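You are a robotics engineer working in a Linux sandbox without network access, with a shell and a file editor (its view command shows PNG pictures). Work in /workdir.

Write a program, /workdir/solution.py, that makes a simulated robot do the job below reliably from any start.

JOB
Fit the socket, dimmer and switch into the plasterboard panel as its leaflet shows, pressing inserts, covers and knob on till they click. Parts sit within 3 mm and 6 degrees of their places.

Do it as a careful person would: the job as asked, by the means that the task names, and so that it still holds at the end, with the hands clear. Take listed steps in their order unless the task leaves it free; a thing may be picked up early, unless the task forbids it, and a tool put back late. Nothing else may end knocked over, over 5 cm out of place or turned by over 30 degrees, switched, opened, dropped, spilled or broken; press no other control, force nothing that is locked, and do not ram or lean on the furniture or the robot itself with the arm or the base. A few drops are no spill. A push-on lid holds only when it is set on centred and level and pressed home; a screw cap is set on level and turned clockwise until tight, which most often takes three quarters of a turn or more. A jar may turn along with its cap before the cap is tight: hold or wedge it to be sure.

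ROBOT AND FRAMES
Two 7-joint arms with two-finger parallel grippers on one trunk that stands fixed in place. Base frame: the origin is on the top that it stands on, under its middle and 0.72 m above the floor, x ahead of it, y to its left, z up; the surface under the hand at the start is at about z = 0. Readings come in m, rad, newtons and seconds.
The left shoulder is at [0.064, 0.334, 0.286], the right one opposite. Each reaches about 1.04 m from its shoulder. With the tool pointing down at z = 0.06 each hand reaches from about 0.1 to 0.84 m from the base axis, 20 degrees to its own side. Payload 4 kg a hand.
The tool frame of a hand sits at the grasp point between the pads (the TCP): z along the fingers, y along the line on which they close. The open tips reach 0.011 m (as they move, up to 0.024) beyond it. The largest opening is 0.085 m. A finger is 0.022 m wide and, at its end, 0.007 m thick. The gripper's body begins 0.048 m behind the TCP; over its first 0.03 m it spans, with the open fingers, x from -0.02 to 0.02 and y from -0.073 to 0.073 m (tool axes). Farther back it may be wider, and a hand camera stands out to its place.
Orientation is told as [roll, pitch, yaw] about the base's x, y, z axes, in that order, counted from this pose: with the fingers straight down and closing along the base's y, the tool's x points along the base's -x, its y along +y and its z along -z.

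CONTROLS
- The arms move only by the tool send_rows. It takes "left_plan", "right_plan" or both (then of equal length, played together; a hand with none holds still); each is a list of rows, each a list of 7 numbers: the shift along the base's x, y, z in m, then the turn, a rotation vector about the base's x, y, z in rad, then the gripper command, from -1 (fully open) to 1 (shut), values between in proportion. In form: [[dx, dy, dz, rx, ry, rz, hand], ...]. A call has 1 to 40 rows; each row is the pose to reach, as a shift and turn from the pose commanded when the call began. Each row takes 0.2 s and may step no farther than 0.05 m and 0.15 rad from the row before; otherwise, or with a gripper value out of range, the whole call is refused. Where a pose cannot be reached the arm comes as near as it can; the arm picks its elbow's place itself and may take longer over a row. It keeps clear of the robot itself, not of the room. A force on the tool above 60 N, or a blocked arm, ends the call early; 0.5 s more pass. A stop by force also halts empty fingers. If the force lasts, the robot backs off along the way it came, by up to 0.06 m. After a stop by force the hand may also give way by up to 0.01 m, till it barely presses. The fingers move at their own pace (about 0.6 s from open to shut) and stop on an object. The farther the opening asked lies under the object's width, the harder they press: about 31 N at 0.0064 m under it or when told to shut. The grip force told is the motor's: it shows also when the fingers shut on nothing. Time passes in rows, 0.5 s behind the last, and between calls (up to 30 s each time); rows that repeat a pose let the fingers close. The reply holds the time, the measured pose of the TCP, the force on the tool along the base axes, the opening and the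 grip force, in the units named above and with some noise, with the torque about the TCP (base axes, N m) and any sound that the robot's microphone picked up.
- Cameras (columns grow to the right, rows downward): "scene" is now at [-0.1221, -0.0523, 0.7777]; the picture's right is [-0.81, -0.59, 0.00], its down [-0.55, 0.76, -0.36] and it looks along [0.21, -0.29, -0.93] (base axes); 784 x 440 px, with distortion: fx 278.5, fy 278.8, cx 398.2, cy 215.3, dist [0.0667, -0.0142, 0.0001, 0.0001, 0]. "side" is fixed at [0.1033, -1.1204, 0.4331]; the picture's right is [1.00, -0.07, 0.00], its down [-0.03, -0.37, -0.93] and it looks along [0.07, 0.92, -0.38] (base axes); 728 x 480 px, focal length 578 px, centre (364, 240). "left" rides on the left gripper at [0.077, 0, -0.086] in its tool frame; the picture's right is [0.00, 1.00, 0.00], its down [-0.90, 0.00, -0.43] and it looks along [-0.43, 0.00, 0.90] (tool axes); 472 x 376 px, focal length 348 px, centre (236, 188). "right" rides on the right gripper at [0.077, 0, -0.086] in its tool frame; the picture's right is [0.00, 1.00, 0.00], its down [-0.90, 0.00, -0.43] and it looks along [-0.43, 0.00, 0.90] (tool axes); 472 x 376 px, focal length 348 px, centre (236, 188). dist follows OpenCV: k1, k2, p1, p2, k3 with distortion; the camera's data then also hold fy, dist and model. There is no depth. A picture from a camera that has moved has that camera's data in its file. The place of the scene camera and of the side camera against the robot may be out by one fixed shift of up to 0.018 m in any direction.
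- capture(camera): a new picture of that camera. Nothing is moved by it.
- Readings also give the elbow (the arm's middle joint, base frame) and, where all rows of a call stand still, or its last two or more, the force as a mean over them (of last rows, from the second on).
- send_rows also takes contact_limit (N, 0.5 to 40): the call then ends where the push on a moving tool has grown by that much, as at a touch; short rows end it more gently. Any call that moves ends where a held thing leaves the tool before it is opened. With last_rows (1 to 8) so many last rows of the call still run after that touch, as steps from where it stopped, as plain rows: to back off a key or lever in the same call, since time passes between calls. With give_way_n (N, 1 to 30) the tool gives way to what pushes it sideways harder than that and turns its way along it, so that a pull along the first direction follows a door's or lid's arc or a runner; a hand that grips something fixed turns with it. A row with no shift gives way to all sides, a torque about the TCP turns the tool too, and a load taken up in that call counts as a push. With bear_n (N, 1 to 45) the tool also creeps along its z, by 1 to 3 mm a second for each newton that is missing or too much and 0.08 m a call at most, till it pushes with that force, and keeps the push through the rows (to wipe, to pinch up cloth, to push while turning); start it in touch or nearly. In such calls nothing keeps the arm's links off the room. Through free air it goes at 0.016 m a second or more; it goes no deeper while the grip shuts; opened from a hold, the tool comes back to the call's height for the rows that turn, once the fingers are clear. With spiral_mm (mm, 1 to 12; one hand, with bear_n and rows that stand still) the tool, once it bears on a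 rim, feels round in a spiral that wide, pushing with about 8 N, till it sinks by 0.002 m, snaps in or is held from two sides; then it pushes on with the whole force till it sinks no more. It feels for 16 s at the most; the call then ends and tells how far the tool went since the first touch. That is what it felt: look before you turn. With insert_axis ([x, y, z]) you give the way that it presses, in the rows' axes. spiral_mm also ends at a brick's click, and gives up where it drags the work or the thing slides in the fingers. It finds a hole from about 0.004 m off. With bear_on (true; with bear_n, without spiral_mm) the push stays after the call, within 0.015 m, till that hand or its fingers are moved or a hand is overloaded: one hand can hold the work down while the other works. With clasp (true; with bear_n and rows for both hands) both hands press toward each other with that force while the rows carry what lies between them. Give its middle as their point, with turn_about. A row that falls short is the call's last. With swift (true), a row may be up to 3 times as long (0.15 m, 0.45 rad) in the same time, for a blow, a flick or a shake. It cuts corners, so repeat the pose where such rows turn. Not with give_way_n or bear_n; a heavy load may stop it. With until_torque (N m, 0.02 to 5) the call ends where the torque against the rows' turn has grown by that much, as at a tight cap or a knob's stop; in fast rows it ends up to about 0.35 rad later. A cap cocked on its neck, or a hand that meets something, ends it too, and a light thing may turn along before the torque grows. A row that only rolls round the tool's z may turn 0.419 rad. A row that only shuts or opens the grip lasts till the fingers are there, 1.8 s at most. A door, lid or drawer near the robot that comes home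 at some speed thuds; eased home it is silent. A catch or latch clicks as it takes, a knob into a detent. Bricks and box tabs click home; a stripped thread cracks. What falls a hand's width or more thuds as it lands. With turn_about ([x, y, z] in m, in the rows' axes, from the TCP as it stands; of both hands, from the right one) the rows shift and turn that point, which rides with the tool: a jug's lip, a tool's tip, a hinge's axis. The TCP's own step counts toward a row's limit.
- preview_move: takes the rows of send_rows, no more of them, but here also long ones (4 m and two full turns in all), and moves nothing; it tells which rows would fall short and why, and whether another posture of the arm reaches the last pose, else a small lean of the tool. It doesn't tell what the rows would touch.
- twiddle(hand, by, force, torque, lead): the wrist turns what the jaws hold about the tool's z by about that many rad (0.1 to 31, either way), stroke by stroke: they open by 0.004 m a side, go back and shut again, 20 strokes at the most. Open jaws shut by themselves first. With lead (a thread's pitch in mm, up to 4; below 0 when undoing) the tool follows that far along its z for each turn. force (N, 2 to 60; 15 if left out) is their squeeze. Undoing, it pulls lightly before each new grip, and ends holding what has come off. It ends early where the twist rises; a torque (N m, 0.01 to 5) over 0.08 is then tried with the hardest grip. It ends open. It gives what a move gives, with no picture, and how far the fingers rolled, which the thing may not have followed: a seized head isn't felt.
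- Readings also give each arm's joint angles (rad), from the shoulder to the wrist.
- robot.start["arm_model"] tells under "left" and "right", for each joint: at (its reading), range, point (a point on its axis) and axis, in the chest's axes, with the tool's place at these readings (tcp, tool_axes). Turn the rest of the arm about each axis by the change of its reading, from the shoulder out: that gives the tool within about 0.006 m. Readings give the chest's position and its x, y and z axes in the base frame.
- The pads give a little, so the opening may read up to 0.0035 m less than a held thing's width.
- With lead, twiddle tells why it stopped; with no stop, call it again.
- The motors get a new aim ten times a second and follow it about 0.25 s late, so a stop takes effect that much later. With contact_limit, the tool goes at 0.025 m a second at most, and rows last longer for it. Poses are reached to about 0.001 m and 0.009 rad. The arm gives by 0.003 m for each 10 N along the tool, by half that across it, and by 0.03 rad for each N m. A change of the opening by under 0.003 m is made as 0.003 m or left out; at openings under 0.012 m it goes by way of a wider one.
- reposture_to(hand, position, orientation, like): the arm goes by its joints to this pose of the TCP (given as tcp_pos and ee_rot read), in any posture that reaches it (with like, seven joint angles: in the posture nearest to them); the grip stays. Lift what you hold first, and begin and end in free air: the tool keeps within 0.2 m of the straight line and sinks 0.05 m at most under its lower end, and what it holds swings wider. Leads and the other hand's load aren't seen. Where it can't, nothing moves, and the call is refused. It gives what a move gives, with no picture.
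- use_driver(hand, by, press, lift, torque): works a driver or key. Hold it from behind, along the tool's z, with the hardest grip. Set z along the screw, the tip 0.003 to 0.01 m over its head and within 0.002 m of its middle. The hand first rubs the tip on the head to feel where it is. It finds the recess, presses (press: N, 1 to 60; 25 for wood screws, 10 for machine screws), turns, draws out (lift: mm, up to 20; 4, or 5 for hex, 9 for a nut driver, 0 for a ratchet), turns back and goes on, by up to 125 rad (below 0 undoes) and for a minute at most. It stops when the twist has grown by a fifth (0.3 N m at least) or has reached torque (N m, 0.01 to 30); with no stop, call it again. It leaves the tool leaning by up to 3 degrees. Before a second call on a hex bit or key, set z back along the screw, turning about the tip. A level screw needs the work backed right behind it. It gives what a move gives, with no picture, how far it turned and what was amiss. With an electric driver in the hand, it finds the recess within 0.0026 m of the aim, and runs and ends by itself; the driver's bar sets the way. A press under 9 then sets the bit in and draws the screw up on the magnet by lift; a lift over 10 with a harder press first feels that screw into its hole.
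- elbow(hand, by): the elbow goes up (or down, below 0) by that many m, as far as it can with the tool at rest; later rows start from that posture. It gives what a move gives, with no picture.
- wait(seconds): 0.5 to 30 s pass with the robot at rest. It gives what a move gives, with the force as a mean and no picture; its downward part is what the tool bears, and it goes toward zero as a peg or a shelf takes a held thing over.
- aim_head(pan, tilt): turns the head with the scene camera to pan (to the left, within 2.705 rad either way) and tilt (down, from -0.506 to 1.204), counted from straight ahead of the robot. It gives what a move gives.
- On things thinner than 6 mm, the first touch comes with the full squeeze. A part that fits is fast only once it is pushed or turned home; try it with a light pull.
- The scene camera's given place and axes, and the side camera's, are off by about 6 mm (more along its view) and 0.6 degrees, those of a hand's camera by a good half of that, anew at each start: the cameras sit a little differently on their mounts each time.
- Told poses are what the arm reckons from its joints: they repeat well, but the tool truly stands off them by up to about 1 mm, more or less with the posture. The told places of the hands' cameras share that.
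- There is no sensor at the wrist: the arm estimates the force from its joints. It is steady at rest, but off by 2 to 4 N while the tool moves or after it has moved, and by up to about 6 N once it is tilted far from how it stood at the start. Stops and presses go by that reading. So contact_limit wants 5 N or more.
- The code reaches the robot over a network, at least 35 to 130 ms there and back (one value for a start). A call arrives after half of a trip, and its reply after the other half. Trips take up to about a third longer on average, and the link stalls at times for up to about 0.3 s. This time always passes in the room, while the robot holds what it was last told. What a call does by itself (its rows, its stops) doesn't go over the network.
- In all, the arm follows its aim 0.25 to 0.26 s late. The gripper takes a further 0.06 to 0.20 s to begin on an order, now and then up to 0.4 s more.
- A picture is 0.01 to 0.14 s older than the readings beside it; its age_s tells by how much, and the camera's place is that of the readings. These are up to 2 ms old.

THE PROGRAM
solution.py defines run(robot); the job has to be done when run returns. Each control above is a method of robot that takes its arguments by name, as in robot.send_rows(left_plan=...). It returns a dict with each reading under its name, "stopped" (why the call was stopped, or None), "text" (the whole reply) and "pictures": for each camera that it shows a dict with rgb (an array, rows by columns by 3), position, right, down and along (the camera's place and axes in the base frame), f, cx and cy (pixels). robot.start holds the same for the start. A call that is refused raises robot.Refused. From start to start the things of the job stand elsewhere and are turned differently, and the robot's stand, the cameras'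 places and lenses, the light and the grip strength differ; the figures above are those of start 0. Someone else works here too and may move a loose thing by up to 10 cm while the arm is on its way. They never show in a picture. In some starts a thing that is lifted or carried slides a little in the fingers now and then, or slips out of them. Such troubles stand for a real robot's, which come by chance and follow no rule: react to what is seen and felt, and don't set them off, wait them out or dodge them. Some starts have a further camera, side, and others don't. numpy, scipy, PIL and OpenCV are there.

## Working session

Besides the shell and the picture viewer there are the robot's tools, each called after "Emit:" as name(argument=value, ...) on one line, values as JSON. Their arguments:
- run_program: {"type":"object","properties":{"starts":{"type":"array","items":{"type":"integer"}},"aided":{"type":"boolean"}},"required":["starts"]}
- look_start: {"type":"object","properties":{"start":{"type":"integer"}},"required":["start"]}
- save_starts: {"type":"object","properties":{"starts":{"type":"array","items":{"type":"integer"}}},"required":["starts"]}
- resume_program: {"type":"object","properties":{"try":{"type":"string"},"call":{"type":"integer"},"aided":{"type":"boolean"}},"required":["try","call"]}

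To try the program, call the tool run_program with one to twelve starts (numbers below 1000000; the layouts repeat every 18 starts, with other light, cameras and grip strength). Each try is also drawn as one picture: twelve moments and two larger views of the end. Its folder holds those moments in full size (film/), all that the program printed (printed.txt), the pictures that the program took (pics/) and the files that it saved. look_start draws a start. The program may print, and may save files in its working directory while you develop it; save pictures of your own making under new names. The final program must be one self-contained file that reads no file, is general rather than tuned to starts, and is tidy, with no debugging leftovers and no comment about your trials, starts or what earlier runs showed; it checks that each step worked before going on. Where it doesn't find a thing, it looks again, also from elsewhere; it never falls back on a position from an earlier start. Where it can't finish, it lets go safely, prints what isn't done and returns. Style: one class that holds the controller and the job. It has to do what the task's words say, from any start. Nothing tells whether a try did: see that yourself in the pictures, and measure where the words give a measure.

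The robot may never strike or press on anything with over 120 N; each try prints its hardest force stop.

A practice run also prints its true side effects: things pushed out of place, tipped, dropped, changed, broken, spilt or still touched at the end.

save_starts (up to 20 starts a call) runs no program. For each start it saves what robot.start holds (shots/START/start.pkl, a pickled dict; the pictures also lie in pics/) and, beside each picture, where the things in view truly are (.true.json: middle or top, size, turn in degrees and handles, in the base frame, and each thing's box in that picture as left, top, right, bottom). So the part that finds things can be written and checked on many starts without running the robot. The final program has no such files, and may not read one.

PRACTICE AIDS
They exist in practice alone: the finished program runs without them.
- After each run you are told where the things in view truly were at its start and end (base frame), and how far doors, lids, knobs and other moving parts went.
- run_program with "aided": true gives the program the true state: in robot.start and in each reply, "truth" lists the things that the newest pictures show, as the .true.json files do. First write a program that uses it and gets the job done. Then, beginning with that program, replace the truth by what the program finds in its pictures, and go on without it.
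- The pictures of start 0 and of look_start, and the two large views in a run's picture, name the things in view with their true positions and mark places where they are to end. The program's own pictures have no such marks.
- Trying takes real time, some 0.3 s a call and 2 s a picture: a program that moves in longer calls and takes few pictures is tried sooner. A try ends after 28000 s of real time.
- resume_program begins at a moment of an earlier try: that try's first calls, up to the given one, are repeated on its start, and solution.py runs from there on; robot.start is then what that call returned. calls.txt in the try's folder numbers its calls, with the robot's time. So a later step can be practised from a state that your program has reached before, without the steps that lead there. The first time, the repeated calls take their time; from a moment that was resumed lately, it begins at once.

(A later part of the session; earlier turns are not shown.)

```bash
cd /workdir; sed -n 1,430p src/d_job.py
```

```text
class Fitter:
    """Drives the robot and does the job.  A step that goes wrong raises RuntimeError."""

    def __init__(self, robot):
        self.robot = robot
        self.readings = dict(robot.start)
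        self.shoulders = {hand: np.array([*robot.start["arm_model"][hand]["point"][0][:2],
                                          robot.start["chest position"][2]]) for hand in HANDS}
        self.hand = self.aim = self.panel = self.held = self.lost = None
        self.gap = FULL_OPENING
        self.sounds = ""
        self.mount = np.eye(4)
        self.skyline = np.full(MAP_SIZE, TALLEST, np.float32)
        self.loose, self.fitted, self.failed_grasps = [], [], []

    # The arm

    def call(self, control, **arguments):
        reply = control(**arguments)
        self.readings.update(reply)
        self.sounds += str(reply.get("heard") or "")
        return reply

    def tool(self):
        turn = Rotation.from_euler("xyz", self.readings[f"{self.hand}_ee_rot"]).as_rotvec()
        return nudge([*self.readings[f"{self.hand}_tcp_pos"], *turn]) @ DOWN

    def joints(self):
        return np.array(self.readings[f"{self.hand}_joint angles"])

    def flipped(self):
        """Whether the wrist has gone over to its other posture, where it has less room to turn."""
        roll, bend = self.joints()[4:6]
        return abs(roll) > np.pi / 2 and bend < 0

    def opening(self):
        return self.readings[f"{self.hand}_opening"]

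    def gripping(self, grip):
        return abs(self.opening() - grip.width) < 0.003

    def use(self, hand):
        self.hand = hand
        self.aim = self.tool()

    def polar(self, pose):
        """The wrist's radius, bearing and rise from the shoulder; the tool's twist, lean, roll."""
        x, y, rise = pose[:3, 3] - WRIST * pose[:3, 2] - self.shoulders[self.hand]
        bearing = np.arctan2(y, x)
        return np.array([np.hypot(x, y), bearing, rise, wrap(heading(pose) - bearing - np.pi),
                         np.arctan2(pose[2, 0], -pose[2, 2]), np.arcsin(pose[2, 1])])

    def from_polar(self, radius, bearing, rise, twist, lean=0.0, roll=0.0):
        wrist = carried(shifted(*self.shoulders[self.hand], bearing), np.array([radius, 0, rise]))
        return tool_pose(wrist, bearing + twist + np.pi, lean, roll) @ shifted(z=WRIST)

    def strain(self, pose):
        """How awkward a pose is for the arm; infinite where it is out of reach."""
        if pose[2, 2] > -0.6:
            return np.inf
        radius, bearing, rise, twist, _, roll = self.polar(pose)
        nearest, farthest = wrist_radii(rise)
        spare = min(radius - nearest, farthest - radius)
        if spare < 0 or abs(twist) > 2.65 or abs(bearing) > 2.3:
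            return np.inf
        return (8 * max(0.012 - spare, 0) + 0.01 * twist ** 2 + 0.3 * max(abs(twist) - 2.2, 0)
                + 3 * roll ** 2)

    def rows(self, poses):
        """The poses as a plan for the hand, with turns that run on past half a circle."""
        rows, last = [], np.zeros(3)
        for pose in poses:
            shift, turn = np.split(offset(self.aim, pose), 2)
            other = turn * (1 - 2 * np.pi / max(np.linalg.norm(turn), 1e-6))
            last = min(turn, other, key=lambda way: np.linalg.norm(way - last))
            rows.append([*shift.tolist(), *last.tolist(), 1 - 2 * self.gap / FULL_OPENING])
        return {f"{self.hand}_plan": rows}

    def follow(self, poses, **options):
        """Takes the tool through the poses, and tells whether it got to the last."""
        for first in range(0, len(poses), 40):
            batch = poses[first:first + 40]
            stopped = self.call(self.robot.send_rows, **self.rows(batch), **options)["stopped"]
            arrived = not stopped and within(self.tool(), batch[-1], 0.004, 0.05)
            pushing = not stopped and "contact_limit" in options
            self.aim = batch[-1] if arrived or pushing else self.tool()
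            if self.held and ("left the tool" in str(stopped)
                              or not self.gripping(self.held.hold.grip)):
                self.held, self.lost = None, self.aim
                raise RuntimeError("it slipped out of the fingers")
            if not arrived:
                return False
        return True

    def straight(self, goal, stride=0.02, **options):
        step = offset(self.aim, goal)
        count = int(max(np.linalg.norm(step[:3]) / stride, np.linalg.norm(step[3:]) / 0.1)) + 1
        poses = [moved(self.aim, step * row / count) for row in range(1, count + 1)]
        return self.follow([*poses, goal], **options)

    def rise(self, height):
        self.straight(raised(self.aim, height), 0.01)

    def lower(self, height, force=7, stride=0.002):
        """Goes straight down to a height, and tells whether it got there without that push."""
        return self.straight(raised(self.aim, height - self.aim[2, 3]), stride, contact_limit=force)

    def line_up(self, goal, point):
        """Goes to a pose nearby, then corrects its yaw and the place of a point on the tool."""
        if not any(self.straight(goal, 0.004, contact_limit=8) for _ in range(2)):
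            raise RuntimeError("something is in the way")
        for _ in range(3):
            miss = offset(self.tool() @ point, goal @ point) * (1, 1, 1, 0, 0, 1)
            if np.hypot(*miss[:2]) < 0.00025 and abs(miss[2]) < 0.0006 and abs(miss[5]) < 0.006:
                return
            self.aim = moved(goal, -0.6 * miss)
            self.straight(goal)

    def set_gap(self, gap):
        self.gap = min(gap, FULL_OPENING)
        self.follow([self.aim, self.aim])

    def leg(self, start, end):
        """Poses, a row apart, between two sets of polar coordinates."""
        count = 1
        while True:
            shares = np.linspace(0, 1, count + 1)
            shares = (shares + shares ** 2 * (3 - 2 * shares)) / 2
            poses = [self.from_polar(*(start + share * (end - start))) for share in shares]
            steps = np.reshape([offset(*pair) for pair in zip(poses, poses[1:])], (-1, 2, 3))
            excess = (np.linalg.norm(steps, axis=2) / (0.04, 0.13)).max()
            if excess < 1:
                return poses[1:]
            count = int(count * excess) + 1

    def crossings(self, start, end):
        """Paths between two sets of polar coordinates: the direct one, then detours."""
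        yield self.leg(start, end)
        rise = max(start[2], end[2])
        for radius in (min(start[0], end[0]), 0.33):
            for bearing, attitude in itertools.product((start[1], end[1]), (start[3:], end[3:])):
                corner = np.array([np.clip(radius, *wrist_radii(rise)), bearing, rise, *attitude])
                yield self.leg(start, corner) + self.leg(corner, end)

    def route(self, start, goal):
        """Poses that lead up, round the shoulder as low as is safe, and down to the goal."""
        points = hand_points(self.opening())
        if self.held:
            points = np.vstack([points, carried(self.held.pose, skin(self.held.form.solids))])
        ends = [self.polar(pose) for pose in (start, goal)]
        tight, roomy = self.obstacles(0.004), self.obstacles(0.016)

        def clear(pose):
            near = any(within(pose, self.from_polar(*top), 0.04, 0.4) for top in tops)
            return clearance(tight if near else roomy, carried(pose, points)) > 0.012

        for level in CARRY_LEVELS:
            tops = [end.copy() for end in ends]
            for top, pose in zip(tops, (start, goal)):
                top[2] += max(level - carried(pose, points)[:, 2].min(), 0)
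                top[0] = np.clip(top[0], *wrist_radii(top[2]))
            crossing = next((path for path in self.crossings(*tops) if all(map(clear, path))), None)
            if crossing:
                break
        return [*self.leg(ends[0], tops[0]), *(crossing or self.leg(*tops)),
                *self.leg(tops[1], ends[1]), goal]

    def travel(self, goal):
        if self.follow(self.route(self.aim, goal)):
            return
        if not self.readings["stopped"]:
            self.rise(max(TALLEST + 0.05 - self.aim[2, 3], 0))
            self.unwind()
            if self.follow(self.route(self.aim, goal)):
                return
        raise RuntimeError("the arm did not get there")

    def feasible(self, poses):
        """Whether the robot says that the arm can go from where it is through these poses."""
        path = [pose for ends in zip([self.aim, *poses], poses) for pose in self.route(*ends)]
        some = path[::-(len(path) // 40 + 1)][::-1]
        reply = self.call(self.robot.preview_move, **self.rows(some))
        return "every row is in reach" in reply["text"]

    def parking_pose(self, lean=0.0):
        bearing = 0.6 * np.sign(self.shoulders[self.hand][1])
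        return self.from_polar(0.34, bearing, TALLEST + 0.07, 0, lean)

    def unwind(self):
        """From high up, goes by the joints to the parking pose: elbow up and wrist plain.

        A flipped wrist is first turned back with the tool nearly in line with the forearm.
        """
        poses = [self.parking_pose()]
        if self.flipped():
            poses.insert(0, self.parking_pose(lean=1.3))
            self.follow(self.leg(self.polar(self.aim), self.polar(poses[0])))
        with contextlib.suppress(self.robot.Refused):
            for pose in poses:
                angles = Rotation.from_matrix((pose @ DOWN)[:3, :3]).as_euler("xyz")
                self.call(self.robot.reposture_to, hand=self.hand, position=pose[:3, 3].tolist(),
                          orientation=angles.tolist(), like=list(PARKED))
        self.aim = self.tool()

    def park(self):
        self.travel(self.parking_pose())
        if abs(self.joints() - PARKED)[1:].max() > 1.2:
            self.unwind()

    # Looking

    def look(self):
        """A view from the hand's camera, with the fingers blanked out."""
        view = view_of(self.call(self.robot.capture, camera=self.hand)["pictures"][self.hand])
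        view.pose = view.told @ self.mount
        fingers = painted(view, SimpleNamespace(solids=finger_solids(self.opening())), self.tool())
        view.colours[cv2.dilate(fingers, np.ones((21, 21))) > 0] = 0
        return view

    def look_at(self, point, distance, lean=0.3, twist=None):
        """A view of a point from about that far, lean and twist; None if the arm can't give one."""
        heights, points = self.obstacles(0.02), hand_points(FULL_OPENING)
        weight, twist = (0.2, self.polar(self.aim)[3] / 2) if twist is None else (1, twist)
        standoff = shifted(*(np.array([0.33, 0, -0.944]) * distance - CAMERA))
        options = []
        for yaw, tilt in itertools.product(np.arange(24) * np.pi / 12, np.arange(-1, 5) * 0.15):
            pose = tool_pose(point, yaw, tilt) @ standoff
            cost = (self.strain(pose) + 2 * abs(tilt - lean)
                    + weight * abs(self.polar(pose)[3] - twist))
            if cost < np.inf and clearance(heights, carried(pose, points)) > 0.01:
                options.append((cost, pose))
        for _, pose in sorted(options, key=lambda option: option[0])[:5]:
            if self.feasible([pose]):
                self.gap = FULL_OPENING
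                self.travel(pose)
                return self.look()
        return None

    def overviews(self):
        """Views of the bench from the head as it stands, then turned, then from the hands."""
        for pan in (None, -1.0, 0.0, 1.0):
            if pan is not None:
                self.call(self.robot.aim_head, pan=pan, tilt=1.1)
            yield view_of(self.call(self.robot.capture, camera="scene")["pictures"]["scene"])
        for hand, x, y in itertools.product(HANDS, (0.25, 0.5), (0.0, 0.25, 0.5)):
            self.use(hand)
            view = self.look_at((x, y * np.sign(self.shoulders[hand][1]), 0), 0.5)
            self.park()
            if view:
                yield view

    def find_panel(self):
        for view in self.overviews():
            for pose in sightings(view, PANEL):
                fit = fit_edges(view, PANEL, pose, (0.006, 0.006, 0.001, 0.001, 0.001, 0.04))
                if fit and fit.support > 0.55:
                    self.panel = shifted(*fit.pose[:2, 3], 0, heading(fit.pose))
                    return
        raise RuntimeError("the panel was not found")

    def round_panel(self, radius, count):
        return np.c_[circle(2 * radius, *self.panel[:2, 3], corners=count), np.zeros(count)]

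    def survey(self):
        """Calibrates the camera and finds the parts round the panel; tells if it could."""
        requests = [(point, 0.44) for point in self.round_panel(0.25, 7)]
        requests += [(self.panel[:3, 3], *angle) for angle in (
            (0.36, 0.0, 2.2), (0.27, 0.3, 0.8), (0.36, 0.3, -0.8), (0.27, 0.0, -2.2))]
        views = []
        for request in requests:
            view = self.look_at(*request)
            if view:
                carve(self.skyline, view)
                views.append(view)
        self.skyline[:] = TALLEST
        if not self.calibrate(views):
            return False
        for view in views:
            view.pose = view.told @ self.mount
            self.take_stock(view)
        return True

    def calibrate(self, views):
        """Finds the panel's pose and how the camera sits on its mount; tells if it could."""
        spread = (0.008, 0.008, 0.005, 0.01, 0.01, 0.025)
        fits = [(view, fit_edges(view, PANEL, self.panel, spread)) for view in views]
        fits = [(view, fit) for view, fit in fits
                if fit and fit.support > 0.6 and len(fit.points) > 80]
        if len(fits) < 3:
            return False
        scale = np.array([0.005] * 3 + [0.008] * 3 + [0.05, 0.05, 0.2])

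        def poses(values):
            return nudge(values[:6]), self.panel @ shifted(*values[6:8], yaw=values[8])

        def misses(values):
            mount, panel = poses(values)
            return np.concatenate([values / scale, *(
                ((project(view, carried(panel, fit.points), view.told @ mount) - fit.pixels)
                 * fit.normals).sum(axis=1) for view, fit in fits)])

        best = least_squares(misses, 0 * scale, x_scale=0.01, loss="soft_l1")
        self.mount, self.panel = poses(best.x)
        return True

    def take_stock(self, view):
        """Brings the map and the list of loose parts up to date with a view."""
        carve(self.skyline, view)
        for part in self.loose:
            colours = colours_at(view, carried(part.pose, part.form.spots[0][0]))
            if standing(part.pose) and np.mean(colours & WOOD) >= 0.7:
                self.forget(part)
        to_panel = np.linalg.inv(self.panel)
        for kind in dict(STEPS[len(self.fitted):]):
            form = SHAPES[kind]
            for fit in detections(view, form):
                if all(abs(carried(to_panel, fit.pose[:3, 3])[:2]) < (0.17, 0.08)):
                    continue
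                rivals = [part for part in self.loose if within(part.pose, fit.pose, 0.03, 4)]
                if all(standing(part.pose) and (part.form is form or part.merit < fit.merit)
                       for part in rivals):
                    self.forget(*rivals)
                    self.loose.append(thing(form, fit.pose, fit.merit, view))

    def forget(self, *parts):
        self.loose = [part for part in self.loose if all(part is not gone for gone in parts)]

    def assembly(self):
        """The panel, once it is found, and the parts fitted to it."""
        return [] if self.panel is None else [thing(PANEL, self.panel), *self.fitted]

    def obstacles(self, margin, without=None):
        """A map of heights, widened by the margin: known things by shape, others as carved."""
        parts = self.assembly() + self.loose
        unknown = np.where(cv2.dilate(relief(parts), disc(0.012)) > 0, 0, self.skyline)
        unknown = cv2.morphologyEx(unknown, cv2.MORPH_OPEN, disc(0.008))
        known = relief([part for part in parts if part is not without])
        return cv2.dilate(np.maximum(known, unknown), disc(margin))

    def mark_novelty(self, view):
        """Marks each pixel: 1 if it shows something unknown, below 0 if it shows bench or board."""
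        known = behind(view, self.obstacles(0.004)) & (painted(view, PLAIN_BOARD, self.panel) == 0)
        for part in [thing(HOLES_AND_LABELS, self.panel), *self.fitted, *self.loose]:
            known |= cv2.dilate(painted(view, part.form, part.pose), np.ones((5, 5))) > 0
        shows = [view.colours & colours > 0 for colours in (BARE | GREEN, WOOD, ANY)]
        view.novelty = np.float32(np.select([shows[0], shows[1], shows[2] & ~known], [-1, -0.2, 1]))

    def new_in(self, view, form):
        """Takes stock from a view, but only returns the poses of new parts of that shape."""
        before = [part.pose for part in self.loose]
        self.take_stock(view)
        new = [part for part in self.loose if part.form is form
               and not any(within(part.pose, old, 0.02, 4) for old in before)]
        self.forget(*new)
        return [part.pose for part in new]

    def study(self, form, point, guesses):
        """Looks at a point from four sides for a part that may lie anyhow; tells if it is there."""
        angles = ((0.0, -1.8), (0.45, -0.8), (0.0, 0.6), (0.45, 1.8))
        views = [view for view in (self.look_at(point, 0.25, *angle) for angle in angles) if view]
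        self.park()
        for view in views:
            guesses = guesses + self.new_in(view, form)
            self.mark_novelty(view)
        steps = np.arange(-0.032, 0.033, 0.004)
        point, _ = most_novel(views, form, point + lattice(steps, steps))
        fits = [fit_views(views, form, pose, self.assembly() + self.loose)
                for pose in guesses + silhouettes(views, form, point)]
        fits = [fit for fit in fits
                if fit.merit > 25 and resting(form, fit.pose)[2, 3] < fit.pose[2, 3] + 0.003]
        if fits:
            self.loose.append(thing(form, max(fits, key=lambda fit: fit.merit).pose))
        return bool(fits)

    def study_seat(self, form, seat):
        return self.study(form, middle_of(form, seat)[:3, 3], [seat, raised(seat, 0.006)])

    def search(self, form, place):
        """Looks round a place, and studies the likeliest thing there that is not yet known."""
        view = self.look_at(place, 0.38)
        if view is None:
            return
        guesses = self.new_in(view, form)
        self.mark_novelty(view)
        points = place + lattice(np.arange(-0.24, 0.25, 0.008), [0.0])
        points[:, 2] = height_at(relief(self.assembly()), points) + form.height / 2
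        point, share = most_novel([view], form, points)
        if guesses or share > 0.2:
            self.study(form, middle_of(form, guesses[0])[:3, 3] if guesses else point, guesses)

    def find(self, form, seat):
        """Looks about, first where a part was lost, till a loose one of that shape is known."""
        if self.lost is not None:
            lost, self.lost = self.lost, None
            self.park()
            if apart(lost, seat) > 0.06 or not self.study_seat(form, seat):
                self.search(form, lost[:3, 3] * (1, 1, 0))
        places = [self.panel[:3, 3], *self.round_panel(0.22, 7), None, *self.round_panel(0.42, 10),
                  *self.round_panel(0.12, 5), *self.round_panel(0.32, 9)]
        for place in places:
            if any(part.form is form for part in self.loose):
                return
            if place is None:
                self.study_seat(form, seat)
            else:
                self.search(form, place)
        raise LookupError("a part was not found")

    def measure(self, view, part):
        """Corrects the pose of a loose part from a view, and tells whether the view shows it."""
        level = (0.0003, 0.002, 0.002) if standing(part.pose) else (0.0015, 0.02, 0.02)
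        spread = (0.002, 0.002, *level, 0.03 if part.form.period else 1e-4)
        fit = fit_edges(view, part.form, part.pose, spread, screens=self.assembly())
        if fit is None or fit.support < 0.55:
            self.forget(part)
            self.lost = part.pose
            return False
        part.pose, part.view = fit.pose, view
        return True

    def fit_held(self, view, spread):
        """A fit of the part in the fingers; the spread is in the jaws' level axes."""
        tool = self.tool()
        axes = shifted(*carried(tool, np.array([0, 0, fingertip(self.opening())])), heading(tool))
        fit = fit_edges(view, self.held.form, tool @ self.held.pose, spread, axes)
        if fit is None:
            raise RuntimeError("it was not seen in the fingers")
        fit.pose = np.linalg.inv(tool) @ fit.pose
        return fit
```

```bash
cd /workdir; sed -n 430,840p src/d_job.py
```

```text
    def drift(self, view, guides, seat, part):
        """The small move from where the guides are thought to be to where a view shows them.

        The part is one that stands in front of them.  With too little in sight, there is no move.
        """
        edges = np.vstack([np.c_[carried(guide.pose, guide.form.edges[:, :3]),
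                                 guide.form.edges[:, 3:] @ guide.pose[:3, :3].T]
                           for guide in guides])
        fit = fit_edges(view, SimpleNamespace(edges=edges, solids=(), chamfer=0), np.eye(4),
                        DRIFTED, seat, [*self.assembly(), part])
        return fit.pose if fit and fit.support > 0.6 and len(fit.points) > 60 else np.eye(4)

    # Planning

    def maps(self, without=None):
        return [self.obstacles(margin, without) for margin in (0.004, 0.012)]

    def effort(self, tool, maps, gap):
        """A cost for working at a pose: for the arm's reach and for things in the hand's way."""
        hovers = raised(tool, HOVER), backed(tool, HOVER)
        strain = self.strain(tool) + max(map(self.strain, hovers))
        if strain == np.inf:
            return strain
        points = carried(tool, hand_points(min(gap, FULL_OPENING)))
        tight, roomy = (max(-clearance(heights, points), 0) for heights in maps)
        return strain + 4 * (tight > 0.001) + 20 * tight + 0.3 * (roomy > 0.001) + 2 * roomy

    def habit(self, tool):
        """A cost for a grasp that has failed before, and a gain for the one that is at hand."""
        return (2 * sum(within(tool, failed, 0.015, 0.3) for failed in self.failed_grasps)
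                - 0.3 * within(self.aim, backed(tool, HOVER), 0.012, 0.2))

    def free_spots(self, part):
        """Poses on the bare bench, in reach and near the panel, where a part can be put down."""
        heights = self.obstacles(0.024, without=part)
        outline = part.form.edges[:, :3] * (1, 1, 0)
        spots = []
        for radius in np.arange(0.12, 0.42, 0.02):
            for place in self.round_panel(radius, 60):
                spot = shifted(*place, heading(part.pose))
                if (0.28 < np.linalg.norm(self.shoulders[self.hand][:2] - place[:2]) < 0.64
                        and clearance(heights, carried(spot, outline)) > -0.01
                        and not any(within(spot, other, 0.06, 1) for other in spots)):
                    spots.append(spot)
        return spots[:16]

    def plans(self, part, seat):
        """The ways to take a part to its seat or, if all are poor, to a spot for a better grip."""
        form, maps, ways = part.form, self.maps(part), holds(part.form.grips)

        def efforts(pose, play):
            return np.array([self.effort(pose @ hold.grasp, maps, hold.grip.width + play)
                             for hold in ways])

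        prices = np.array([1.5 * abs(hold.lean) + 10 * np.hypot(*hold.grip.frame[:2, 3])
                           for hold in ways])
        suits = np.where([hold.grip.seats and abs(hold.lean) < 0.36 for hold in ways], 0, np.inf)
        habits = [self.habit(part.pose @ hold.grasp) for hold in ways]
        taking = efforts(part.pose, 0.018) + prices + habits
        standoff = max(form.floor + 0.003 - form.home - form.grips[0].frame[2, 3], 0)
        turn = heading(part.pose) - heading(seat)
        turns = [turn - wrap(turn, form.repeat)] if form.repeat else ROUND
        goals = [seat @ shifted(yaw=turn) for turn in turns]
        leaving = [efforts(raised(goal, standoff), 0.006) + suits for goal in goals]
        if (taking + leaving).min() > 2:
            onward = prices + np.min(leaving, axis=0)
            for spot in self.free_spots(part):
                there = efforts(spot, 0.018)
                goals.append(spot)
                leaving.append(there + (there + onward).min() + 1)
        for number, goal in enumerate(goals):
            for hold, cost in zip(ways, taking + leaving[number]):
                yield Plan(cost, part, hold, goal, number < len(turns))

    def rightings(self, part):
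        """The ways to begin setting a fallen part on its feet, which may take several grips."""
        form, maps = part.form, self.maps(part)
        ways = holds([grip for grip in (*form.fronts, *form.backs) if grip.turn in (0, np.pi)],
                     STEEP_LEANS)

        def efforts(pose):
            tools, gap = [pose @ hold.grasp for hold in ways], ways[0].grip.width + 0.018
            return np.array([self.effort(tool, maps, gap) + 0.3 * tool[2, 0] ** 2
                             for tool in tools])

        side = form.lying if part.pose[2, 2] > -0.4 else np.pi / 2
        rests = [resting(form, nudge([0, 0, 0, 0, tilt, 0]))
                 for tilt in (0, -0.3, 0.3, side, np.pi)]
        goals = [spot @ shifted(yaw=turn) @ rest
                 for spot in self.free_spots(part) for turn in ROUND[::2] for rest in rests]
        if not goals:
            return
        levelness = np.array([[goal[2, 2]] for goal in goals])
        upright = levelness > 0.9
        table = np.array([efforts(goal) for goal in goals]) + 5 * (1 - levelness) * upright
        leaving = np.where(upright, table, np.inf)
        for _ in range(3):
            onward = (table + leaving.min(axis=0)).min(axis=1, keepdims=True)
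            leaving = table + np.where(upright, 0, 1 + onward)
        for turn in (SQUARE[:2] if form.period else ROUND[:8]):
            spin = shifted(yaw=turn)
            for way, effort, costs in zip(ways, efforts(part.pose @ spin), leaving.T):
                hold = way._replace(grasp=spin @ way.grasp)
                taking = effort + self.habit(part.pose @ hold.grasp)
                for best in np.argsort(costs)[:3]:
                    yield Plan(taking + costs[best], part, hold, goals[best] @ spin.T, False)

    def choose(self, form, seat):
        """The best plan for any loose part of that shape; one on the panel comes first."""
        self.find(form, seat)
        plans = []
        for part in self.loose:
            if part.form is form:
                plans += self.plans(part, seat) if part.pose[2, 2] > 0.98 else self.rightings(part)
        plans = [plan for plan in plans if plan.cost < np.inf]
        plans.sort(key=lambda plan: plan.cost - 10 * (middle_of(form, plan.part.pose)[2, 3] > 0.04))
        for plan in plans[:40]:
            if self.feasible([plan.part.pose @ plan.hold.grasp, plan.goal @ plan.hold.grasp]):
                return plan
        raise RuntimeError("it is out of reach")

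    # Handling

    def approach(self, form, seat):
        """Brings the open hand over a part, following it if it has moved; returns the plan."""
        view = None
        for _ in range(7):
            plan = self.choose(form, seat)
            hover = backed(plan.part.pose @ plan.hold.grasp, HOVER)
            if view and plan.part.view is view and within(self.aim, hover, 0.012, 0.2):
                return plan
            self.gap = FULL_OPENING
            self.failed_grasps.append(plan.part.pose @ plan.hold.grasp)
            self.travel(hover)
            self.failed_grasps.pop()
            view = self.look()
            self.take_stock(view)
            if any(part is plan.part for part in self.loose):
                self.measure(view, plan.part)
        raise RuntimeError("it was not where it had been seen")

    def close_on(self, part, hold):
        self.forget(part)
        self.set_gap(0.0)
        if not self.gripping(hold.grip):
            self.lost = part.pose
            raise RuntimeError("the fingers did not close on it")
        self.held = thing(part.form, np.linalg.inv(hold.grasp), hold=hold, origin=part.pose)

    def pick_up(self, plan):
        part, grip = plan.part, plan.hold.grip
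        tips = shifted(z=fingertip(grip.width))
        self.gap = min(grip.width + 0.018, FULL_OPENING)
        self.failed_grasps.append(part.pose @ plan.hold.grasp)
        for distance in (0.017, 0.0):
            self.line_up(backed(part.pose @ plan.hold.grasp, distance), tips)
            if not self.measure(self.look(), part):
                raise RuntimeError("it was not between the fingers")
        self.close_on(part, plan.hold)
        self.failed_grasps.pop()
        self.skyline[cv2.dilate(relief([part]), disc(0.012)) > 0] = 0
        self.rise(0.03)

    def backdrop(self, over):
        """A pose to the side of this one, where the held part shows against the bare bench."""
        maps, clutter = self.maps(), self.obstacles(0.05)

        def cost(pose):
            eye, middle = carried(pose, np.array([CAMERA, self.held.pose[:3, 3]]))
            ground = middle + (middle - eye) * middle[2] / (eye[2] - middle[2])
            busy = height_at(clutter, ground) > 0.005
            return self.effort(pose, maps, self.held.hold.grip.width) + busy

        return min((shifted(x, y) @ over for radius in (0.12, 0.18, 0.24)
                    for x, y in circle(2 * radius, corners=12)), key=cost)

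    def sight(self, seat):
        """From over the seat, measures the held part and its place; returns the seat as seen."""
        held, form = self.held, self.held.form
        over = raised(seat, form.entry + 0.018)
        self.travel(over @ np.linalg.inv(held.pose))
        view = self.look()
        fit = self.fit_held(view, FIRM)
        if fit.support < 0.85 or not within(fit.pose, held.pose, 0.0018, 0.025):
            self.travel(self.backdrop(self.aim))
            view = self.look()
            held.pose = max((self.fit_held(view, spread) for spread in (FIRM, SLID)),
                            key=lambda fit: fit.support).pose
            fit = self.fit_held(view, FIRM)
            if fit.support < 0.66:
                raise RuntimeError("it was not seen in the fingers")
            self.travel(over @ np.linalg.inv(fit.pose))
            view = self.look()
        held.pose = fit.pose
        guides = [part for part in self.fitted if part.form is SHAPES.get(form.guide)]
        part = thing(form, self.tool() @ held.pose)
        return self.drift(view, guides or self.assembly(), seat, part) @ seat

    def wiggle(self):
        """Rubs round in a small circle, bearing down lightly."""
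        middle = raised(self.aim, self.tool()[2, 3] - self.aim[2, 3] - 0.0025)
        self.follow([middle, *(shifted(x, y) @ middle for diameter in (0.002, 0.0034)
                               for x, y in circle(diameter, corners=10)), middle, middle])

    def spiral(self):
        self.follow([self.aim] * 5, bear_n=10, spiral_mm=4, insert_axis=[0, 0, -1])

    def lower_in(self, seat):
        """Lowers the held part into its seat till it or the fingers touch; tells if it went in."""
        form, goal = self.held.form, seat @ np.linalg.inv(self.held.pose)
        self.line_up(raised(goal, form.mouth + 0.003), self.held.pose)
        for search in (None, self.wiggle, self.spiral):
            if search:
                search()
            self.lower(goal[2, 3] - 0.004)
            if self.tool()[2, 3] < goal[2, 3] + form.inside:
                return True
        return False

    def let_go(self):
        grip, self.held = self.held.hold.grip, None
        self.set_gap(grip.width + 0.007)

    def regrip(self, part):
        """Takes a part that rests in its seat so high up that it can go home in the fingers."""
        maps = self.maps()
        self.loose.append(part)
        hold = min(holds(part.form.regrips), key=lambda hold: 3 * abs(hold.lean) + self.effort(
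            raised(part.pose @ hold.grasp, 0.002), maps, hold.grip.width + 0.006))
        tool, reach = part.pose @ hold.grasp, fingertip(hold.grip.width)
        self.travel(raised(tool, 0.03))
        self.line_up(raised(tool, 0.002), shifted(z=reach))
        self.lower(self.aim[2, 3] - 0.012, stride=0.001)
        self.rise(reach - fingertip(self.opening()) + 0.0025)
        self.close_on(part, hold)

    def turn_round(self, axes, turn):
        self.straight(axes @ shifted(yaw=turn) @ np.linalg.inv(axes) @ self.aim)

    def set_square(self, seat):
        """Turns the held part in its seat till a view shows it square."""
        for _ in range(3):
            seen = self.tool() @ self.fit_held(self.look(), SPUN).pose
            turn = offset(seen, seat)[5]
            if abs(turn) < 0.008:
                return
            self.turn_round(seat, turn)

    def twist_box(self, pose, turn):
        """Presses the fingertips on the rim of a wall box in its hole, and turns it by them."""
        above = self.aim
        self.set_gap(0.055)
        self.lower(BOARD_TOP)
        self.rise(-0.002)
        self.turn_round(pose, turn)
        self.rise(0.01)
        self.straight(above, 0.01)
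        self.set_gap(FULL_OPENING)

    def clicked(self):
        """Whether a snap was heard, and no pop after it."""
        return self.sounds.rfind("snap") > self.sounds.rfind("pop")

    def put_in(self, nominal):
        form = self.held.form
        self.sounds = ""
        for _ in range(3):
            seat = self.sight(nominal)
            if self.lower_in(seat):
                break
            self.rise(form.entry + 0.01 - form.mouth)
        else:
            self.lost = nominal
            raise RuntimeError("it did not go in")
        if form.spins and not self.clicked():
            self.set_square(seat)
        if form.regrips and not self.clicked():
            self.let_go()
            self.rise(0.03)
            self.regrip(thing(form, seat))
        for force in (22, 30, 38):
            if form.clicks and not self.clicked():
                self.lower(self.aim[2, 3] - 0.03, force, 0.0015)
        self.let_go()
        self.rise(0.045)
        self.set_gap(FULL_OPENING)
        self.inspect(thing(form, nominal))

    def examine(self, part):
        """The part as a view shows it, and how far it is off its place, which is its given pose."""
        view, form = self.look(), part.form
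        seat = self.drift(view, self.assembly(), part.pose, part) @ part.pose
        spread = (0.0015, 0.0015, 0.002, 0.02, 0.02, 0.03 if form.period else 1e-4)
        fit = fit_edges(view, form, seat, spread, screens=self.assembly())
        if fit is None or fit.support < 0.6:
            self.lost = part.pose
            raise RuntimeError("it was not seen in its place")
        pose = turned_by_marks(view, form, fit.pose) if form is WALL_BOX else fit.pose
        return thing(form, pose, view=view), offset(seat, pose)

    def inspect(self, part):
        """Counts a part as fitted if it clicked, where it should, and a view shows it in place."""
        form = part.form
        for twists in range(4):
            seen, (x, y, z, _, _, turn) = self.examine(part)
            home = np.hypot(x, y) < 0.003 and z < min(form.inside, 0.003) and abs(turn) < form.play
            if home or form is not WALL_BOX or twists == 3:
                break
            self.twist_box(seen.pose, -turn)
        if not home or form.clicks and not self.clicked():
            self.loose.append(seen)
            raise RuntimeError("it is not home")
        self.fitted.append(part)

    def adopt_box(self, seat):
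        """Sees to a wall box that has fallen into this hole by itself; tells if there is one."""
        sunk = [part for part in self.loose
                if part.form is WALL_BOX and within(part.pose, seat, 0.012, 4)]
        if sunk:
            maps = self.maps(sunk[0])
            tools = [raised(seat @ hold.grasp, 0.012) for hold in holds(WALL_BOX.grips, LEANS[:7])]
            self.gap = FULL_OPENING
            self.travel(raised(min(tools, key=lambda tool: self.effort(tool, maps, 0.06)), 0.045))
            self.forget(*sunk)
            self.inspect(thing(WALL_BOX, seat))
        return bool(sunk)

    def put_down(self, spot):
        form, goal = self.held.form, spot @ np.linalg.inv(self.held.pose)
        self.travel(raised(goal, 0.03))
        self.lower(goal[2, 3] - 0.003)
        self.let_go()
        self.straight(backed(self.aim, HOVER), 0.01)
        if standing(spot):
            self.loose.append(thing(form, spot))
        else:
            self.lost = spot

    def recover(self):
        """Frees the hand after a step has gone wrong, and puts down what it holds."""
        if not self.held:
            self.set_gap(self.opening() + 0.008 if self.opening() > 0.02 else self.gap)
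        self.rise(max(0.16 - self.aim[2, 3], 0))
        if self.held:
            part = thing(self.held.form, self.tool() @ self.held.pose)
            maps, gap = self.maps(), self.held.hold.grip.width + 0.006
            grasp = np.linalg.inv(self.held.pose)
            spots = [self.held.origin, *self.free_spots(part)]
            self.put_down(min(spots, key=lambda spot: self.effort(spot @ grasp, maps, gap)))
        self.park()

    # The job

    def prepare(self):
        """Finds the panel, and takes the nearest hand whose camera shows it well."""
        for hand in HANDS:
            self.use(hand)
            self.park()
        self.find_panel()
        middle = self.panel[:3, 3]
        for hand in sorted(HANDS, key=lambda hand: np.linalg.norm(self.shoulders[hand] - middle)):
            self.use(hand)
            if self.survey():
                return
            self.park()
        raise LookupError("the panel was not seen well enough")

    def fit(self, kind, gang):
        """Fits one part, starting afresh after each trouble."""
        form, troubled = SHAPES[kind], False
        seat = self.panel @ shifted(GANGS[gang], 0, form.home)
        for _ in range(ATTEMPTS):
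            try:
                if troubled or self.flipped():
                    self.recover()
                    troubled = False
                self.find(form, seat)
                if self.adopt_box(seat):
                    return
                plan = self.approach(form, seat)
                self.pick_up(plan)
                if plan.final:
                    self.put_in(plan.goal)
                    return
                self.put_down(plan.goal)
            except (RuntimeError, self.robot.Refused) as trouble:
                print(f"{kind}: {trouble}")
                troubled = True
        raise RuntimeError(f"{kind}: given up")

    def assemble(self):
        self.prepare()
        for step in STEPS:
            self.fit(*step)

    def work(self):
        for stage in (self.assemble, self.recover):
            try:
                stage()
            except (RuntimeError, LookupError, self.robot.Refused) as trouble:
                print(trouble)
        if len(self.fitted) < len(STEPS):
            print("Not fitted:", ", ".join(kind for kind, _ in STEPS[len(self.fitted):]))


def run(robot):
    Fitter(robot).work()
```

```bash
cd /workdir; cat dev/tail.py dev/h.py dev/pic.py dev/pics.py dev/replan.py dev/brief.sh dev/drops.py dev/mkresume.py; ls runs | tr '\n' ' '; nproc
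```

```text
# ---- dev logging
import functools, time as _time, traceback, pickle
np.set_printoptions(precision=1, suppress=True, linewidth=220)
_log = open("log.txt", "w", buffering=1)
def L(*a): print(*a, file=_log)
def _mm(p): return f"{p[:3, 3] * 1000} {np.degrees(heading(p)):.1f}"
def _d(a, b):
    o = offset(a, b); return f"{o[:3]*1000} {np.round(o[3:]*1000)}"
def _name(form): return next((k for k, v in SHAPES.items() if v is form), "panel")
def _wrap(name, after=None, before=None):
    orig = getattr(Fitter, name)
    @functools.wraps(orig)
    def f(s, *a, **k):
        pre = before(s, *a, **k) if before else None
        r = orig(s, *a, **k)
        if after: after(s, r, pre, *a, **k)
        return r
    setattr(Fitter, name, f)
_n = [0, 0]
def _call(s, r, pre, control, **k):
    _n[0] += 1
    if "camera" in k: _n[1] += 1
    opts = {x: y for x, y in k.items() if not x.endswith("_plan")}
    if r.get("stopped") or r.get("heard"):
        L(f"   #{_n[0]} t={r['time']:.0f}", opts, "z=%.1f tip=%.1f" % (s.tool()[2, 3] * 1000, 1000 * carried(s.tool(), np.array([[x, 0, fingertip(s.opening())] for x in (-0.011, 0.011)]))[:, 2].min()), "F", r.get(s.hand + "_ft_force"), "w", s.opening(), str(r.get("stopped")).split("): ")[-1][:40], r.get("heard") or "")
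_wrap("call", _call)
def _follow(s, r, pre, poses, **k):
    if not r and not s.readings["stopped"]: L("   SHORT", _d(s.tool(), poses[-1]), np.round(s.polar(poses[-1]), 2).tolist(), s.readings[s.hand + "_joint angles"], "F", s.readings[s.hand + "_ft_force"], s.readings["text"][-200:].replace("\n", " | "))
_wrap("follow", _follow)
_wrap("travel", lambda s, r, pre, g: L(f"  travel #{_n[0]}", _mm(g), np.round(s.polar(g), 2).tolist(), "j", np.round(s.readings[s.hand + "_joint angles"], 1)))
_wrap("route", lambda s, r, pre, a, b: setattr(s, "_top", max(p[2, 3] for p in r)))
_wrap("feasible", lambda s, r, pre, p: r or L("  infeasible", [np.round(s.polar(q), 2).tolist() for q in p], s.readings["text"].split("(", 1)[-1][:120].replace("\n", " ")))
_wrap("calibrate", lambda s, r, pre, v: L("calibrated", s.hand, len(v), _mm(s.panel), _d(np.eye(4), s.mount)))
def _survey(s, r, pre):
    L("loose", [(_name(p.form), *np.round(p.pose[:2, 3] * 1000).tolist()) for p in s.loose])
    pickle.dump(dict(hand=s.hand, shoulders=s.shoulders, panel=s.panel, mount=s.mount, skyline=s.skyline.astype(np.float16), aim=s.aim, loose=[(_name(p.form), p.pose) for p in s.loose]), open("state.pkl", "wb"))
    cv2.imwrite(f"map_{s.hand}.png", np.uint8(np.clip(s.obstacles(0.0) / 0.28, 0, 1) ** 0.6 * 255)[::-1, ::-1])
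_wrap("survey", _survey)
_wrap("choose", lambda s, r, pre, *a: L("  plan", _name(r.part.form), _mm(r.part.pose), "cost %.2f" % r.cost, "turn %.0f lean %.2f" % (np.degrees(heading(r.hold.grasp)), r.hold.lean), "final" if r.final else ("RELAY", _mm(r.goal))))
_wrap("fit", lambda s, r, pre, *a: L("==", a, r, "t=%.0f" % s.readings["time"], f"#{_n[0]}"), lambda s, *a: L("== start", a))
_wrap("measure", lambda s, r, pre, v, p: L("  measure", r, _d(pre, p.pose), "sup %.2f" % _last[0]), lambda s, v, p: p.pose)
_wrap("fit_held", lambda s, r, pre, v, sp: L("  held", "SLID" if sp is SLID else "", _d(s.tool() @ s.held.pose, s.tool() @ r.pose), "sup %.2f" % r.support, "top %.2f" % s._top))
_wrap("wiggle", lambda s, r, pre: L("  WIGGLE sank %.1f" % ((pre - s.tool()[2, 3]) * 1000), s.readings[s.hand + "_ft_force"]), lambda s: s.tool()[2, 3])
_wrap("drift", lambda s, r, pre, v, g, seat, o: L("  drift", len(g), _d(seat, r @ seat), "sup %.2f n %d" % tuple(_last[:2])))
_wrap("lower_in", lambda s, r, pre, seat: L("  lower_in", r, _d(seat, s.tool() @ s.held.pose)))
_wrap("examine", lambda s, r, pre, p: L("  inspect", r[1][:3] * 1000, np.round(r[1][3:] * 1000), "sup %.2f n %d" % tuple(_last[:2])))
_wrap("recover", None, lambda s: L("  RECOVER", f"#{_n[0]} pic {_n[1]}", "held" if s.held else "", "w", s.opening(), _mm(s.tool()), "sup %.2f" % _last[0], _said[-1:]))
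_wrap("turn_round", lambda s, r, pre, a, t: L("  TURN %.1f" % np.degrees(t), "w", s.opening(), s.readings[s.hand + "_ft_force"], s.readings[s.hand + "_finger_force"]))
_said = []
_print = print
def print(*a, **k):
    if "file" not in k: _said.append(" ".join(map(str, a)))
    _print(*a, **k)
_wrap("unwind", lambda s, r, pre: L("  UNWIND" if abs(s.joints() - PARKED)[1:].max() > 0.5 or pre[5] < 0 else "  unwind", pre, np.round(s.joints(), 1)), lambda s: np.round(s.joints(), 1))
def _study(s, r, pre, form, point, guesses):
    L("  SEARCH", _name(form), point * 1000, f"#{pre[0]}-{_n[0]}", [(_mm(p.pose), "tilt %.2f" % np.arccos(min(p.pose[2, 2], 1))) for p in s.loose if p.form is form and not any(p is q for q in pre[1])], "merits", sorted(_merits)[::-1][:4]); _merits.clear()
_wrap("study", _study, lambda s, *a: (_n[0], list(s.loose)))
_merits = []
_fit_views = fit_views
def fit_views(*a):
    r = _fit_views(*a); _merits.append((round(r.merit), round(float(np.arccos(np.clip(r.pose[2, 2], -1, 1))), 1))); return r
_last = [0, 0, None]
_fit_edges = fit_edges
def fit_edges(*a, **k):
    r = _fit_edges(*a, **k)
    _last[:] = (r.support, len(r.points), r.pose) if r else (-1, 0, None)
    return r
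exec(open('/workdir/dev/pic.py').read())
import pickle
CAM=np.eye(4); 
a=np.arcsin(0.43); 
def tool_of(v):
    c=np.eye(4); c[:3,0]=[0,1,0]; c[:3,2]=[-0.4329,0,0.9014]; c[:3,1]=np.cross(c[:3,2],c[:3,0]); c[:3,3]=[0.077,0,-0.086]
    return v.told@np.linalg.inv(c)
def blank(v,tool,w,k=21):
    fingers = np.zeros_like(v.colours)
    for solid in finger_solids(w):
        cv2.fillConvexPoly(fingers, cv2.convexHull(np.int32(project(v, carried(tool, corners(solid))))), 1)
    v.colours[cv2.dilate(fingers, np.ones((k, k))) > 0] = 0
def draw(v,form,pose,fit=None,sc=2):
    im=cv2.resize(v.rgb,None,fx=sc,fy=sc,interpolation=cv2.INTER_CUBIC)
    for p in project(v,carried(pose,form.edges[:,:3])): cv2.circle(im,tuple(np.int32((p+0.5)*sc)),1,(0,0,255),-1)
    if fit:
        for p in fit.pixels: cv2.circle(im,tuple(np.int32((p+0.5)*sc)),2,(255,0,0),-1)
    return im
import time
def pics(run): return sorted(glob.glob(f'runs/{run}/pics/*_right.png'),key=lambda f:int(f.split('/')[-1].split('_')[0]))
def views_of(run,src,idx):
    st=pickle.load(open(f'runs/{src}/state.pkl','rb')); out=[]
    for f in [pics(run)[i] for i in idx]:
        v=loadview(f); v.pose=v.told@st['mount']; blank(v,tool_of(v),0.085); v.screens=[]
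        c=v.colours
        v.novelty=np.select([c==0,c&(BARE|GREEN)>0,c&WOOD>0],[0,-1,-0.2],1).astype(np.float32); out.append(v)
    return out
def overlay(v,form,pose,sc=3,r=70):
    im=cv2.resize(v.rgb,None,fx=sc,fy=sc,interpolation=cv2.INTER_CUBIC)
    for o,b,t in form.solids:
        for z in (b,t): cv2.polylines(im,[np.int32((project(v,carried(pose,np.c_[o,np.full(len(o),z)]))+.5)*sc)],True,(0,255,0),1)
    c=np.int32(project(v,carried(pose,np.array([0,0,form.height/2]))))
    c=np.clip(c,r,[472-r,376-r]); return im[(c[1]-r)*sc:(c[1]+r)*sc,(c[0]-r)*sc:(c[0]+r)*sc]
import sys,json,glob
from PIL import Image
exec(''.join(open(f'/workdir/src/{n}.py').read() for n in('a_head','b_shapes','c_vision','d_job')))
np.set_printoptions(precision=2,suppress=True,linewidth=200)
def loadpic(f):
    p=json.load(open(f[:-4]+'.json')); p['rgb']=np.array(Image.open(f).convert('RGB')); return p
def loadview(f):
    p=loadpic(f); v=view_of(p); v.rgb=p['rgb']; return v
PAL=np.zeros((128,3),np.uint8)
for k,c in{WOOD:(190,160,110),PALE:(255,255,255),DARK:(70,70,70),GREEN:(0,200,0),ORANGE:(255,90,0),BLUE:(0,0,255),OTHER:(255,0,255)}.items(): PAL[k]=c
def grid(ims,cols,f='/tmp/m.png',sc=1):
    h=max(i.shape[0] for i in ims); w=max(i.shape[1] for i in ims); M=np.zeros((h*((len(ims)+cols-1)//cols),w*cols,3),np.uint8)
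    for k,i in enumerate(ims): M[k//cols*h:k//cols*h+i.shape[0],k%cols*w:k%cols*w+i.shape[1]]=i
    Image.fromarray(cv2.resize(M,None,fx=sc,fy=sc,interpolation=cv2.INTER_AREA if sc<1 else cv2.INTER_CUBIC)).save(f)
import sys
exec(open('/workdir/dev/pic.py').read())
def nth(run,n):
    return sorted(glob.glob(f'/workdir/runs/{run}/pics/*_right.png')+glob.glob(f'/workdir/runs/{run}/pics/*_left.png')+glob.glob(f'/workdir/runs/{run}/pics/*_scene.png'))
def bycall(run,call):
    import re
    caps=[int(l.split()[0]) for l in open(f'/workdir/runs/{run}/calls.txt') if 'capture' in l]
    fs=[f for f in nth(run,0) if not f.split('/')[-1].startswith('000')]
    k=min(range(len(caps)),key=lambda i:abs(caps[i]-call))
    return fs[k]
if __name__=='__main__':
    ims=[]
    for a in sys.argv[1:]:
        run,calls=a.split(':')
        for c in calls.split(','):
            f=bycall(run,int(c)); print(f); ims.append(np.array(Image.open(f).convert('RGB')))
    grid(ims,3)
exec(open('/workdir/dev/pic.py').read())
import pickle,time
def fitter(run):
    st=pickle.load(open(f'/workdir/runs/{run}/state.pkl','rb'))
    f=Fitter.__new__(Fitter); f.__dict__.update(st); f.skyline=st['skyline'].astype(np.float32)
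    f.loose=[thing(SHAPES[k],p,merit=2,view=None) for k,p in st['loose']]; f.fitted=[]; f.failed_grasps=[]; f.held=None
    f.feasible=lambda p:True; f.find=lambda form,seat:None
    return f
if __name__=='__main__':
  for run in sys.argv[1:]:
    f=fitter(run); out=[]; t=time.time()
    for kind,g in STEPS:
        form=SHAPES[kind]
        for k in range(4):
            try: p=f.choose(form,f.panel@shifted(GANGS[g],0,form.home))
            except RuntimeError as e: out.append(f'{kind} {e}'); break
            f.forget(p.part); f.skyline[cv2.dilate(relief([p.part]), disc(0.012)) > 0] = 0
            f.readings={f.hand+'_opening':p.hold.grip.width}; f.held=thing(form,np.linalg.inv(p.hold.grasp))
            r=f.route(raised(p.part.pose@p.hold.grasp,0.03),raised(p.goal@p.hold.grasp,form.entry+0.018 if p.final else 0.03)); top=max((q@f.held.pose)[2,3] for q in r); f.held=None
            out.append(f"{kind[:3]} {p.cost:.1f}"+(f"^{top:.2f}" if top>0.125 else '')+('' if p.final else ' R'))
            if p.final: f.fitted.append(thing(form,p.goal)); break
            f.loose.append(thing(form,p.goal,merit=2,view=None))
    print(run,'%.0fs'%(time.time()-t),'; '.join(out))
#!/bin/bash
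for d in /workdir/runs/$1_start*; do echo "-- $(basename $d)"; grep -h "RECOVER\|SEARCH\|UNWIND\|SHORT\|WIGGLE\|pop\|RELAY.*cost -\|spiral" $d/log.txt | sed 's/RuntimeError: //; s/the force on.*much//' | cut -c1-150 | head -${2:-8}; done

_sight = Fitter.sight
_dropped = set()
def _drop(s, seat):
    n = len(s.fitted)
    if n in _dropped or n not in DROPS:
        return _sight(s, seat)
    _dropped.add(n)
    rng = np.random.default_rng(int(abs(s.panel[0, 3]) * 1e5) + n)
    path = s.route(s.aim, raised(seat, s.held.form.entry + 0.018) @ np.linalg.inv(s.held.pose))
    path = [p for p in path if p[2, 3] > 0.09] or path
    far = [np.linalg.norm(p[:2, 3] - s.aim[:2, 3]) for p in path]
    pose = path[int(np.argmin(np.abs(np.array(far) - rng.uniform(*SHARE) * far[-1])))]
    maps = s.maps()
    options = [pose @ nudge([0, 0, 0, 0, t, 0]) for t in rng.permutation(np.arange(-9, 10) * 0.1) if abs(t) >= TILT] + [pose]
    pose = next((p for p in options if s.effort(p, maps, 0.085) < 1 and s.feasible([p])), pose)
    s.travel(pose)
    L("  DROP", _name(s.held.form), _mm(s.tool() @ s.held.pose), "tilt %.2f" % np.arccos(np.clip((s.tool() @ s.held.pose)[2, 2], -1, 1)))
    s.held, s.lost = None, s.aim
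    s.set_gap(FULL_OPENING)
    raise RuntimeError("dropped on purpose")
Fitter.sight = _drop
import sys,pickle,base64
run,snippet=sys.argv[1],open(sys.argv[2]).read()
src=''.join(open(f'/workdir/src/{n}.py').read() for n in('a_head','b_shapes','c_vision','d_job'))+open('/workdir/dev/tail.py').read()
st=pickle.load(open(f'/workdir/runs/{run}/state.pkl','rb'))
import zlib
blob=base64.b64encode(zlib.compress(pickle.dumps(st))).decode()
src+=f'''
import base64, zlib
def resumed(robot, n):
    st = pickle.loads(zlib.decompress(base64.b64decode("{blob}")))
    s = Fitter.__new__(Fitter)
    s.robot, s.readings = robot, dict(robot.start)
    s.held = s.lost = None; s.gap = FULL_OPENING; s.sounds = ""; s.failed_grasps = []; s._top = 0
    s.__dict__.update(st); s.skyline = st["skyline"].astype(np.float32)
    s.loose = [thing(SHAPES[k], p, merit=2, view=None) for k, p in st["loose"] if k in dict(STEPS[n:])]
    s.fitted = [thing(SHAPES[k], s.panel @ shifted(GANGS[g], 0, SHAPES[k].home)) for k, g in STEPS[:n]]
    s.use(s.hand)
    return s
'''+snippet
open('/workdir/solution.py','w').write(src)
002_start1 003_start17 005_start0 006_start0 007_start0 008_start0 009_start0 010_start0 011_start0 012_start0 013_start0 014_start17 014_start8 015_start1 015_start10 015_start11 015_start13 015_start14 015_start34 015_start4 015_start5 015_start53 015_start7 016_start0 017_start0 018_start0 019_start0 020_start1 020_start2 020_start3 020_start4 021_start4 021_start5 021_start6 021_start7 021_start8 021_start9 022_start5 022_start7 023_start5 024_start10 024_start11 024_start12 024_start13 024_start14 024_start15 024_start16 024_start17 025_start14 026_start9 027_start9 028_start9 029_start14 029_start9 030_start36 030_start37 030_start38 030_start39 030_start40 030_start41 030_start42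 030_start43 030_start44 031_start38 031_start39 031_start41 031_start42 032_start38 033_start38 034_start39 035_start38 036_start38 037_start40 037_start42 038_start45 038_start46 038_start47 038_start48 043_start100 043_start1000 043_start1005 043_start1006 043_start101 043_start102 043_start103 043_start104 043_start105 043_start106 043_start107 043_start48 044_start100 045_start103 046_start108 046_start109 046_start110 046_start111 046_start112 046_start113 046_start114 046_start115 046_start116 046_start117 046_start118 046_start119 2
```

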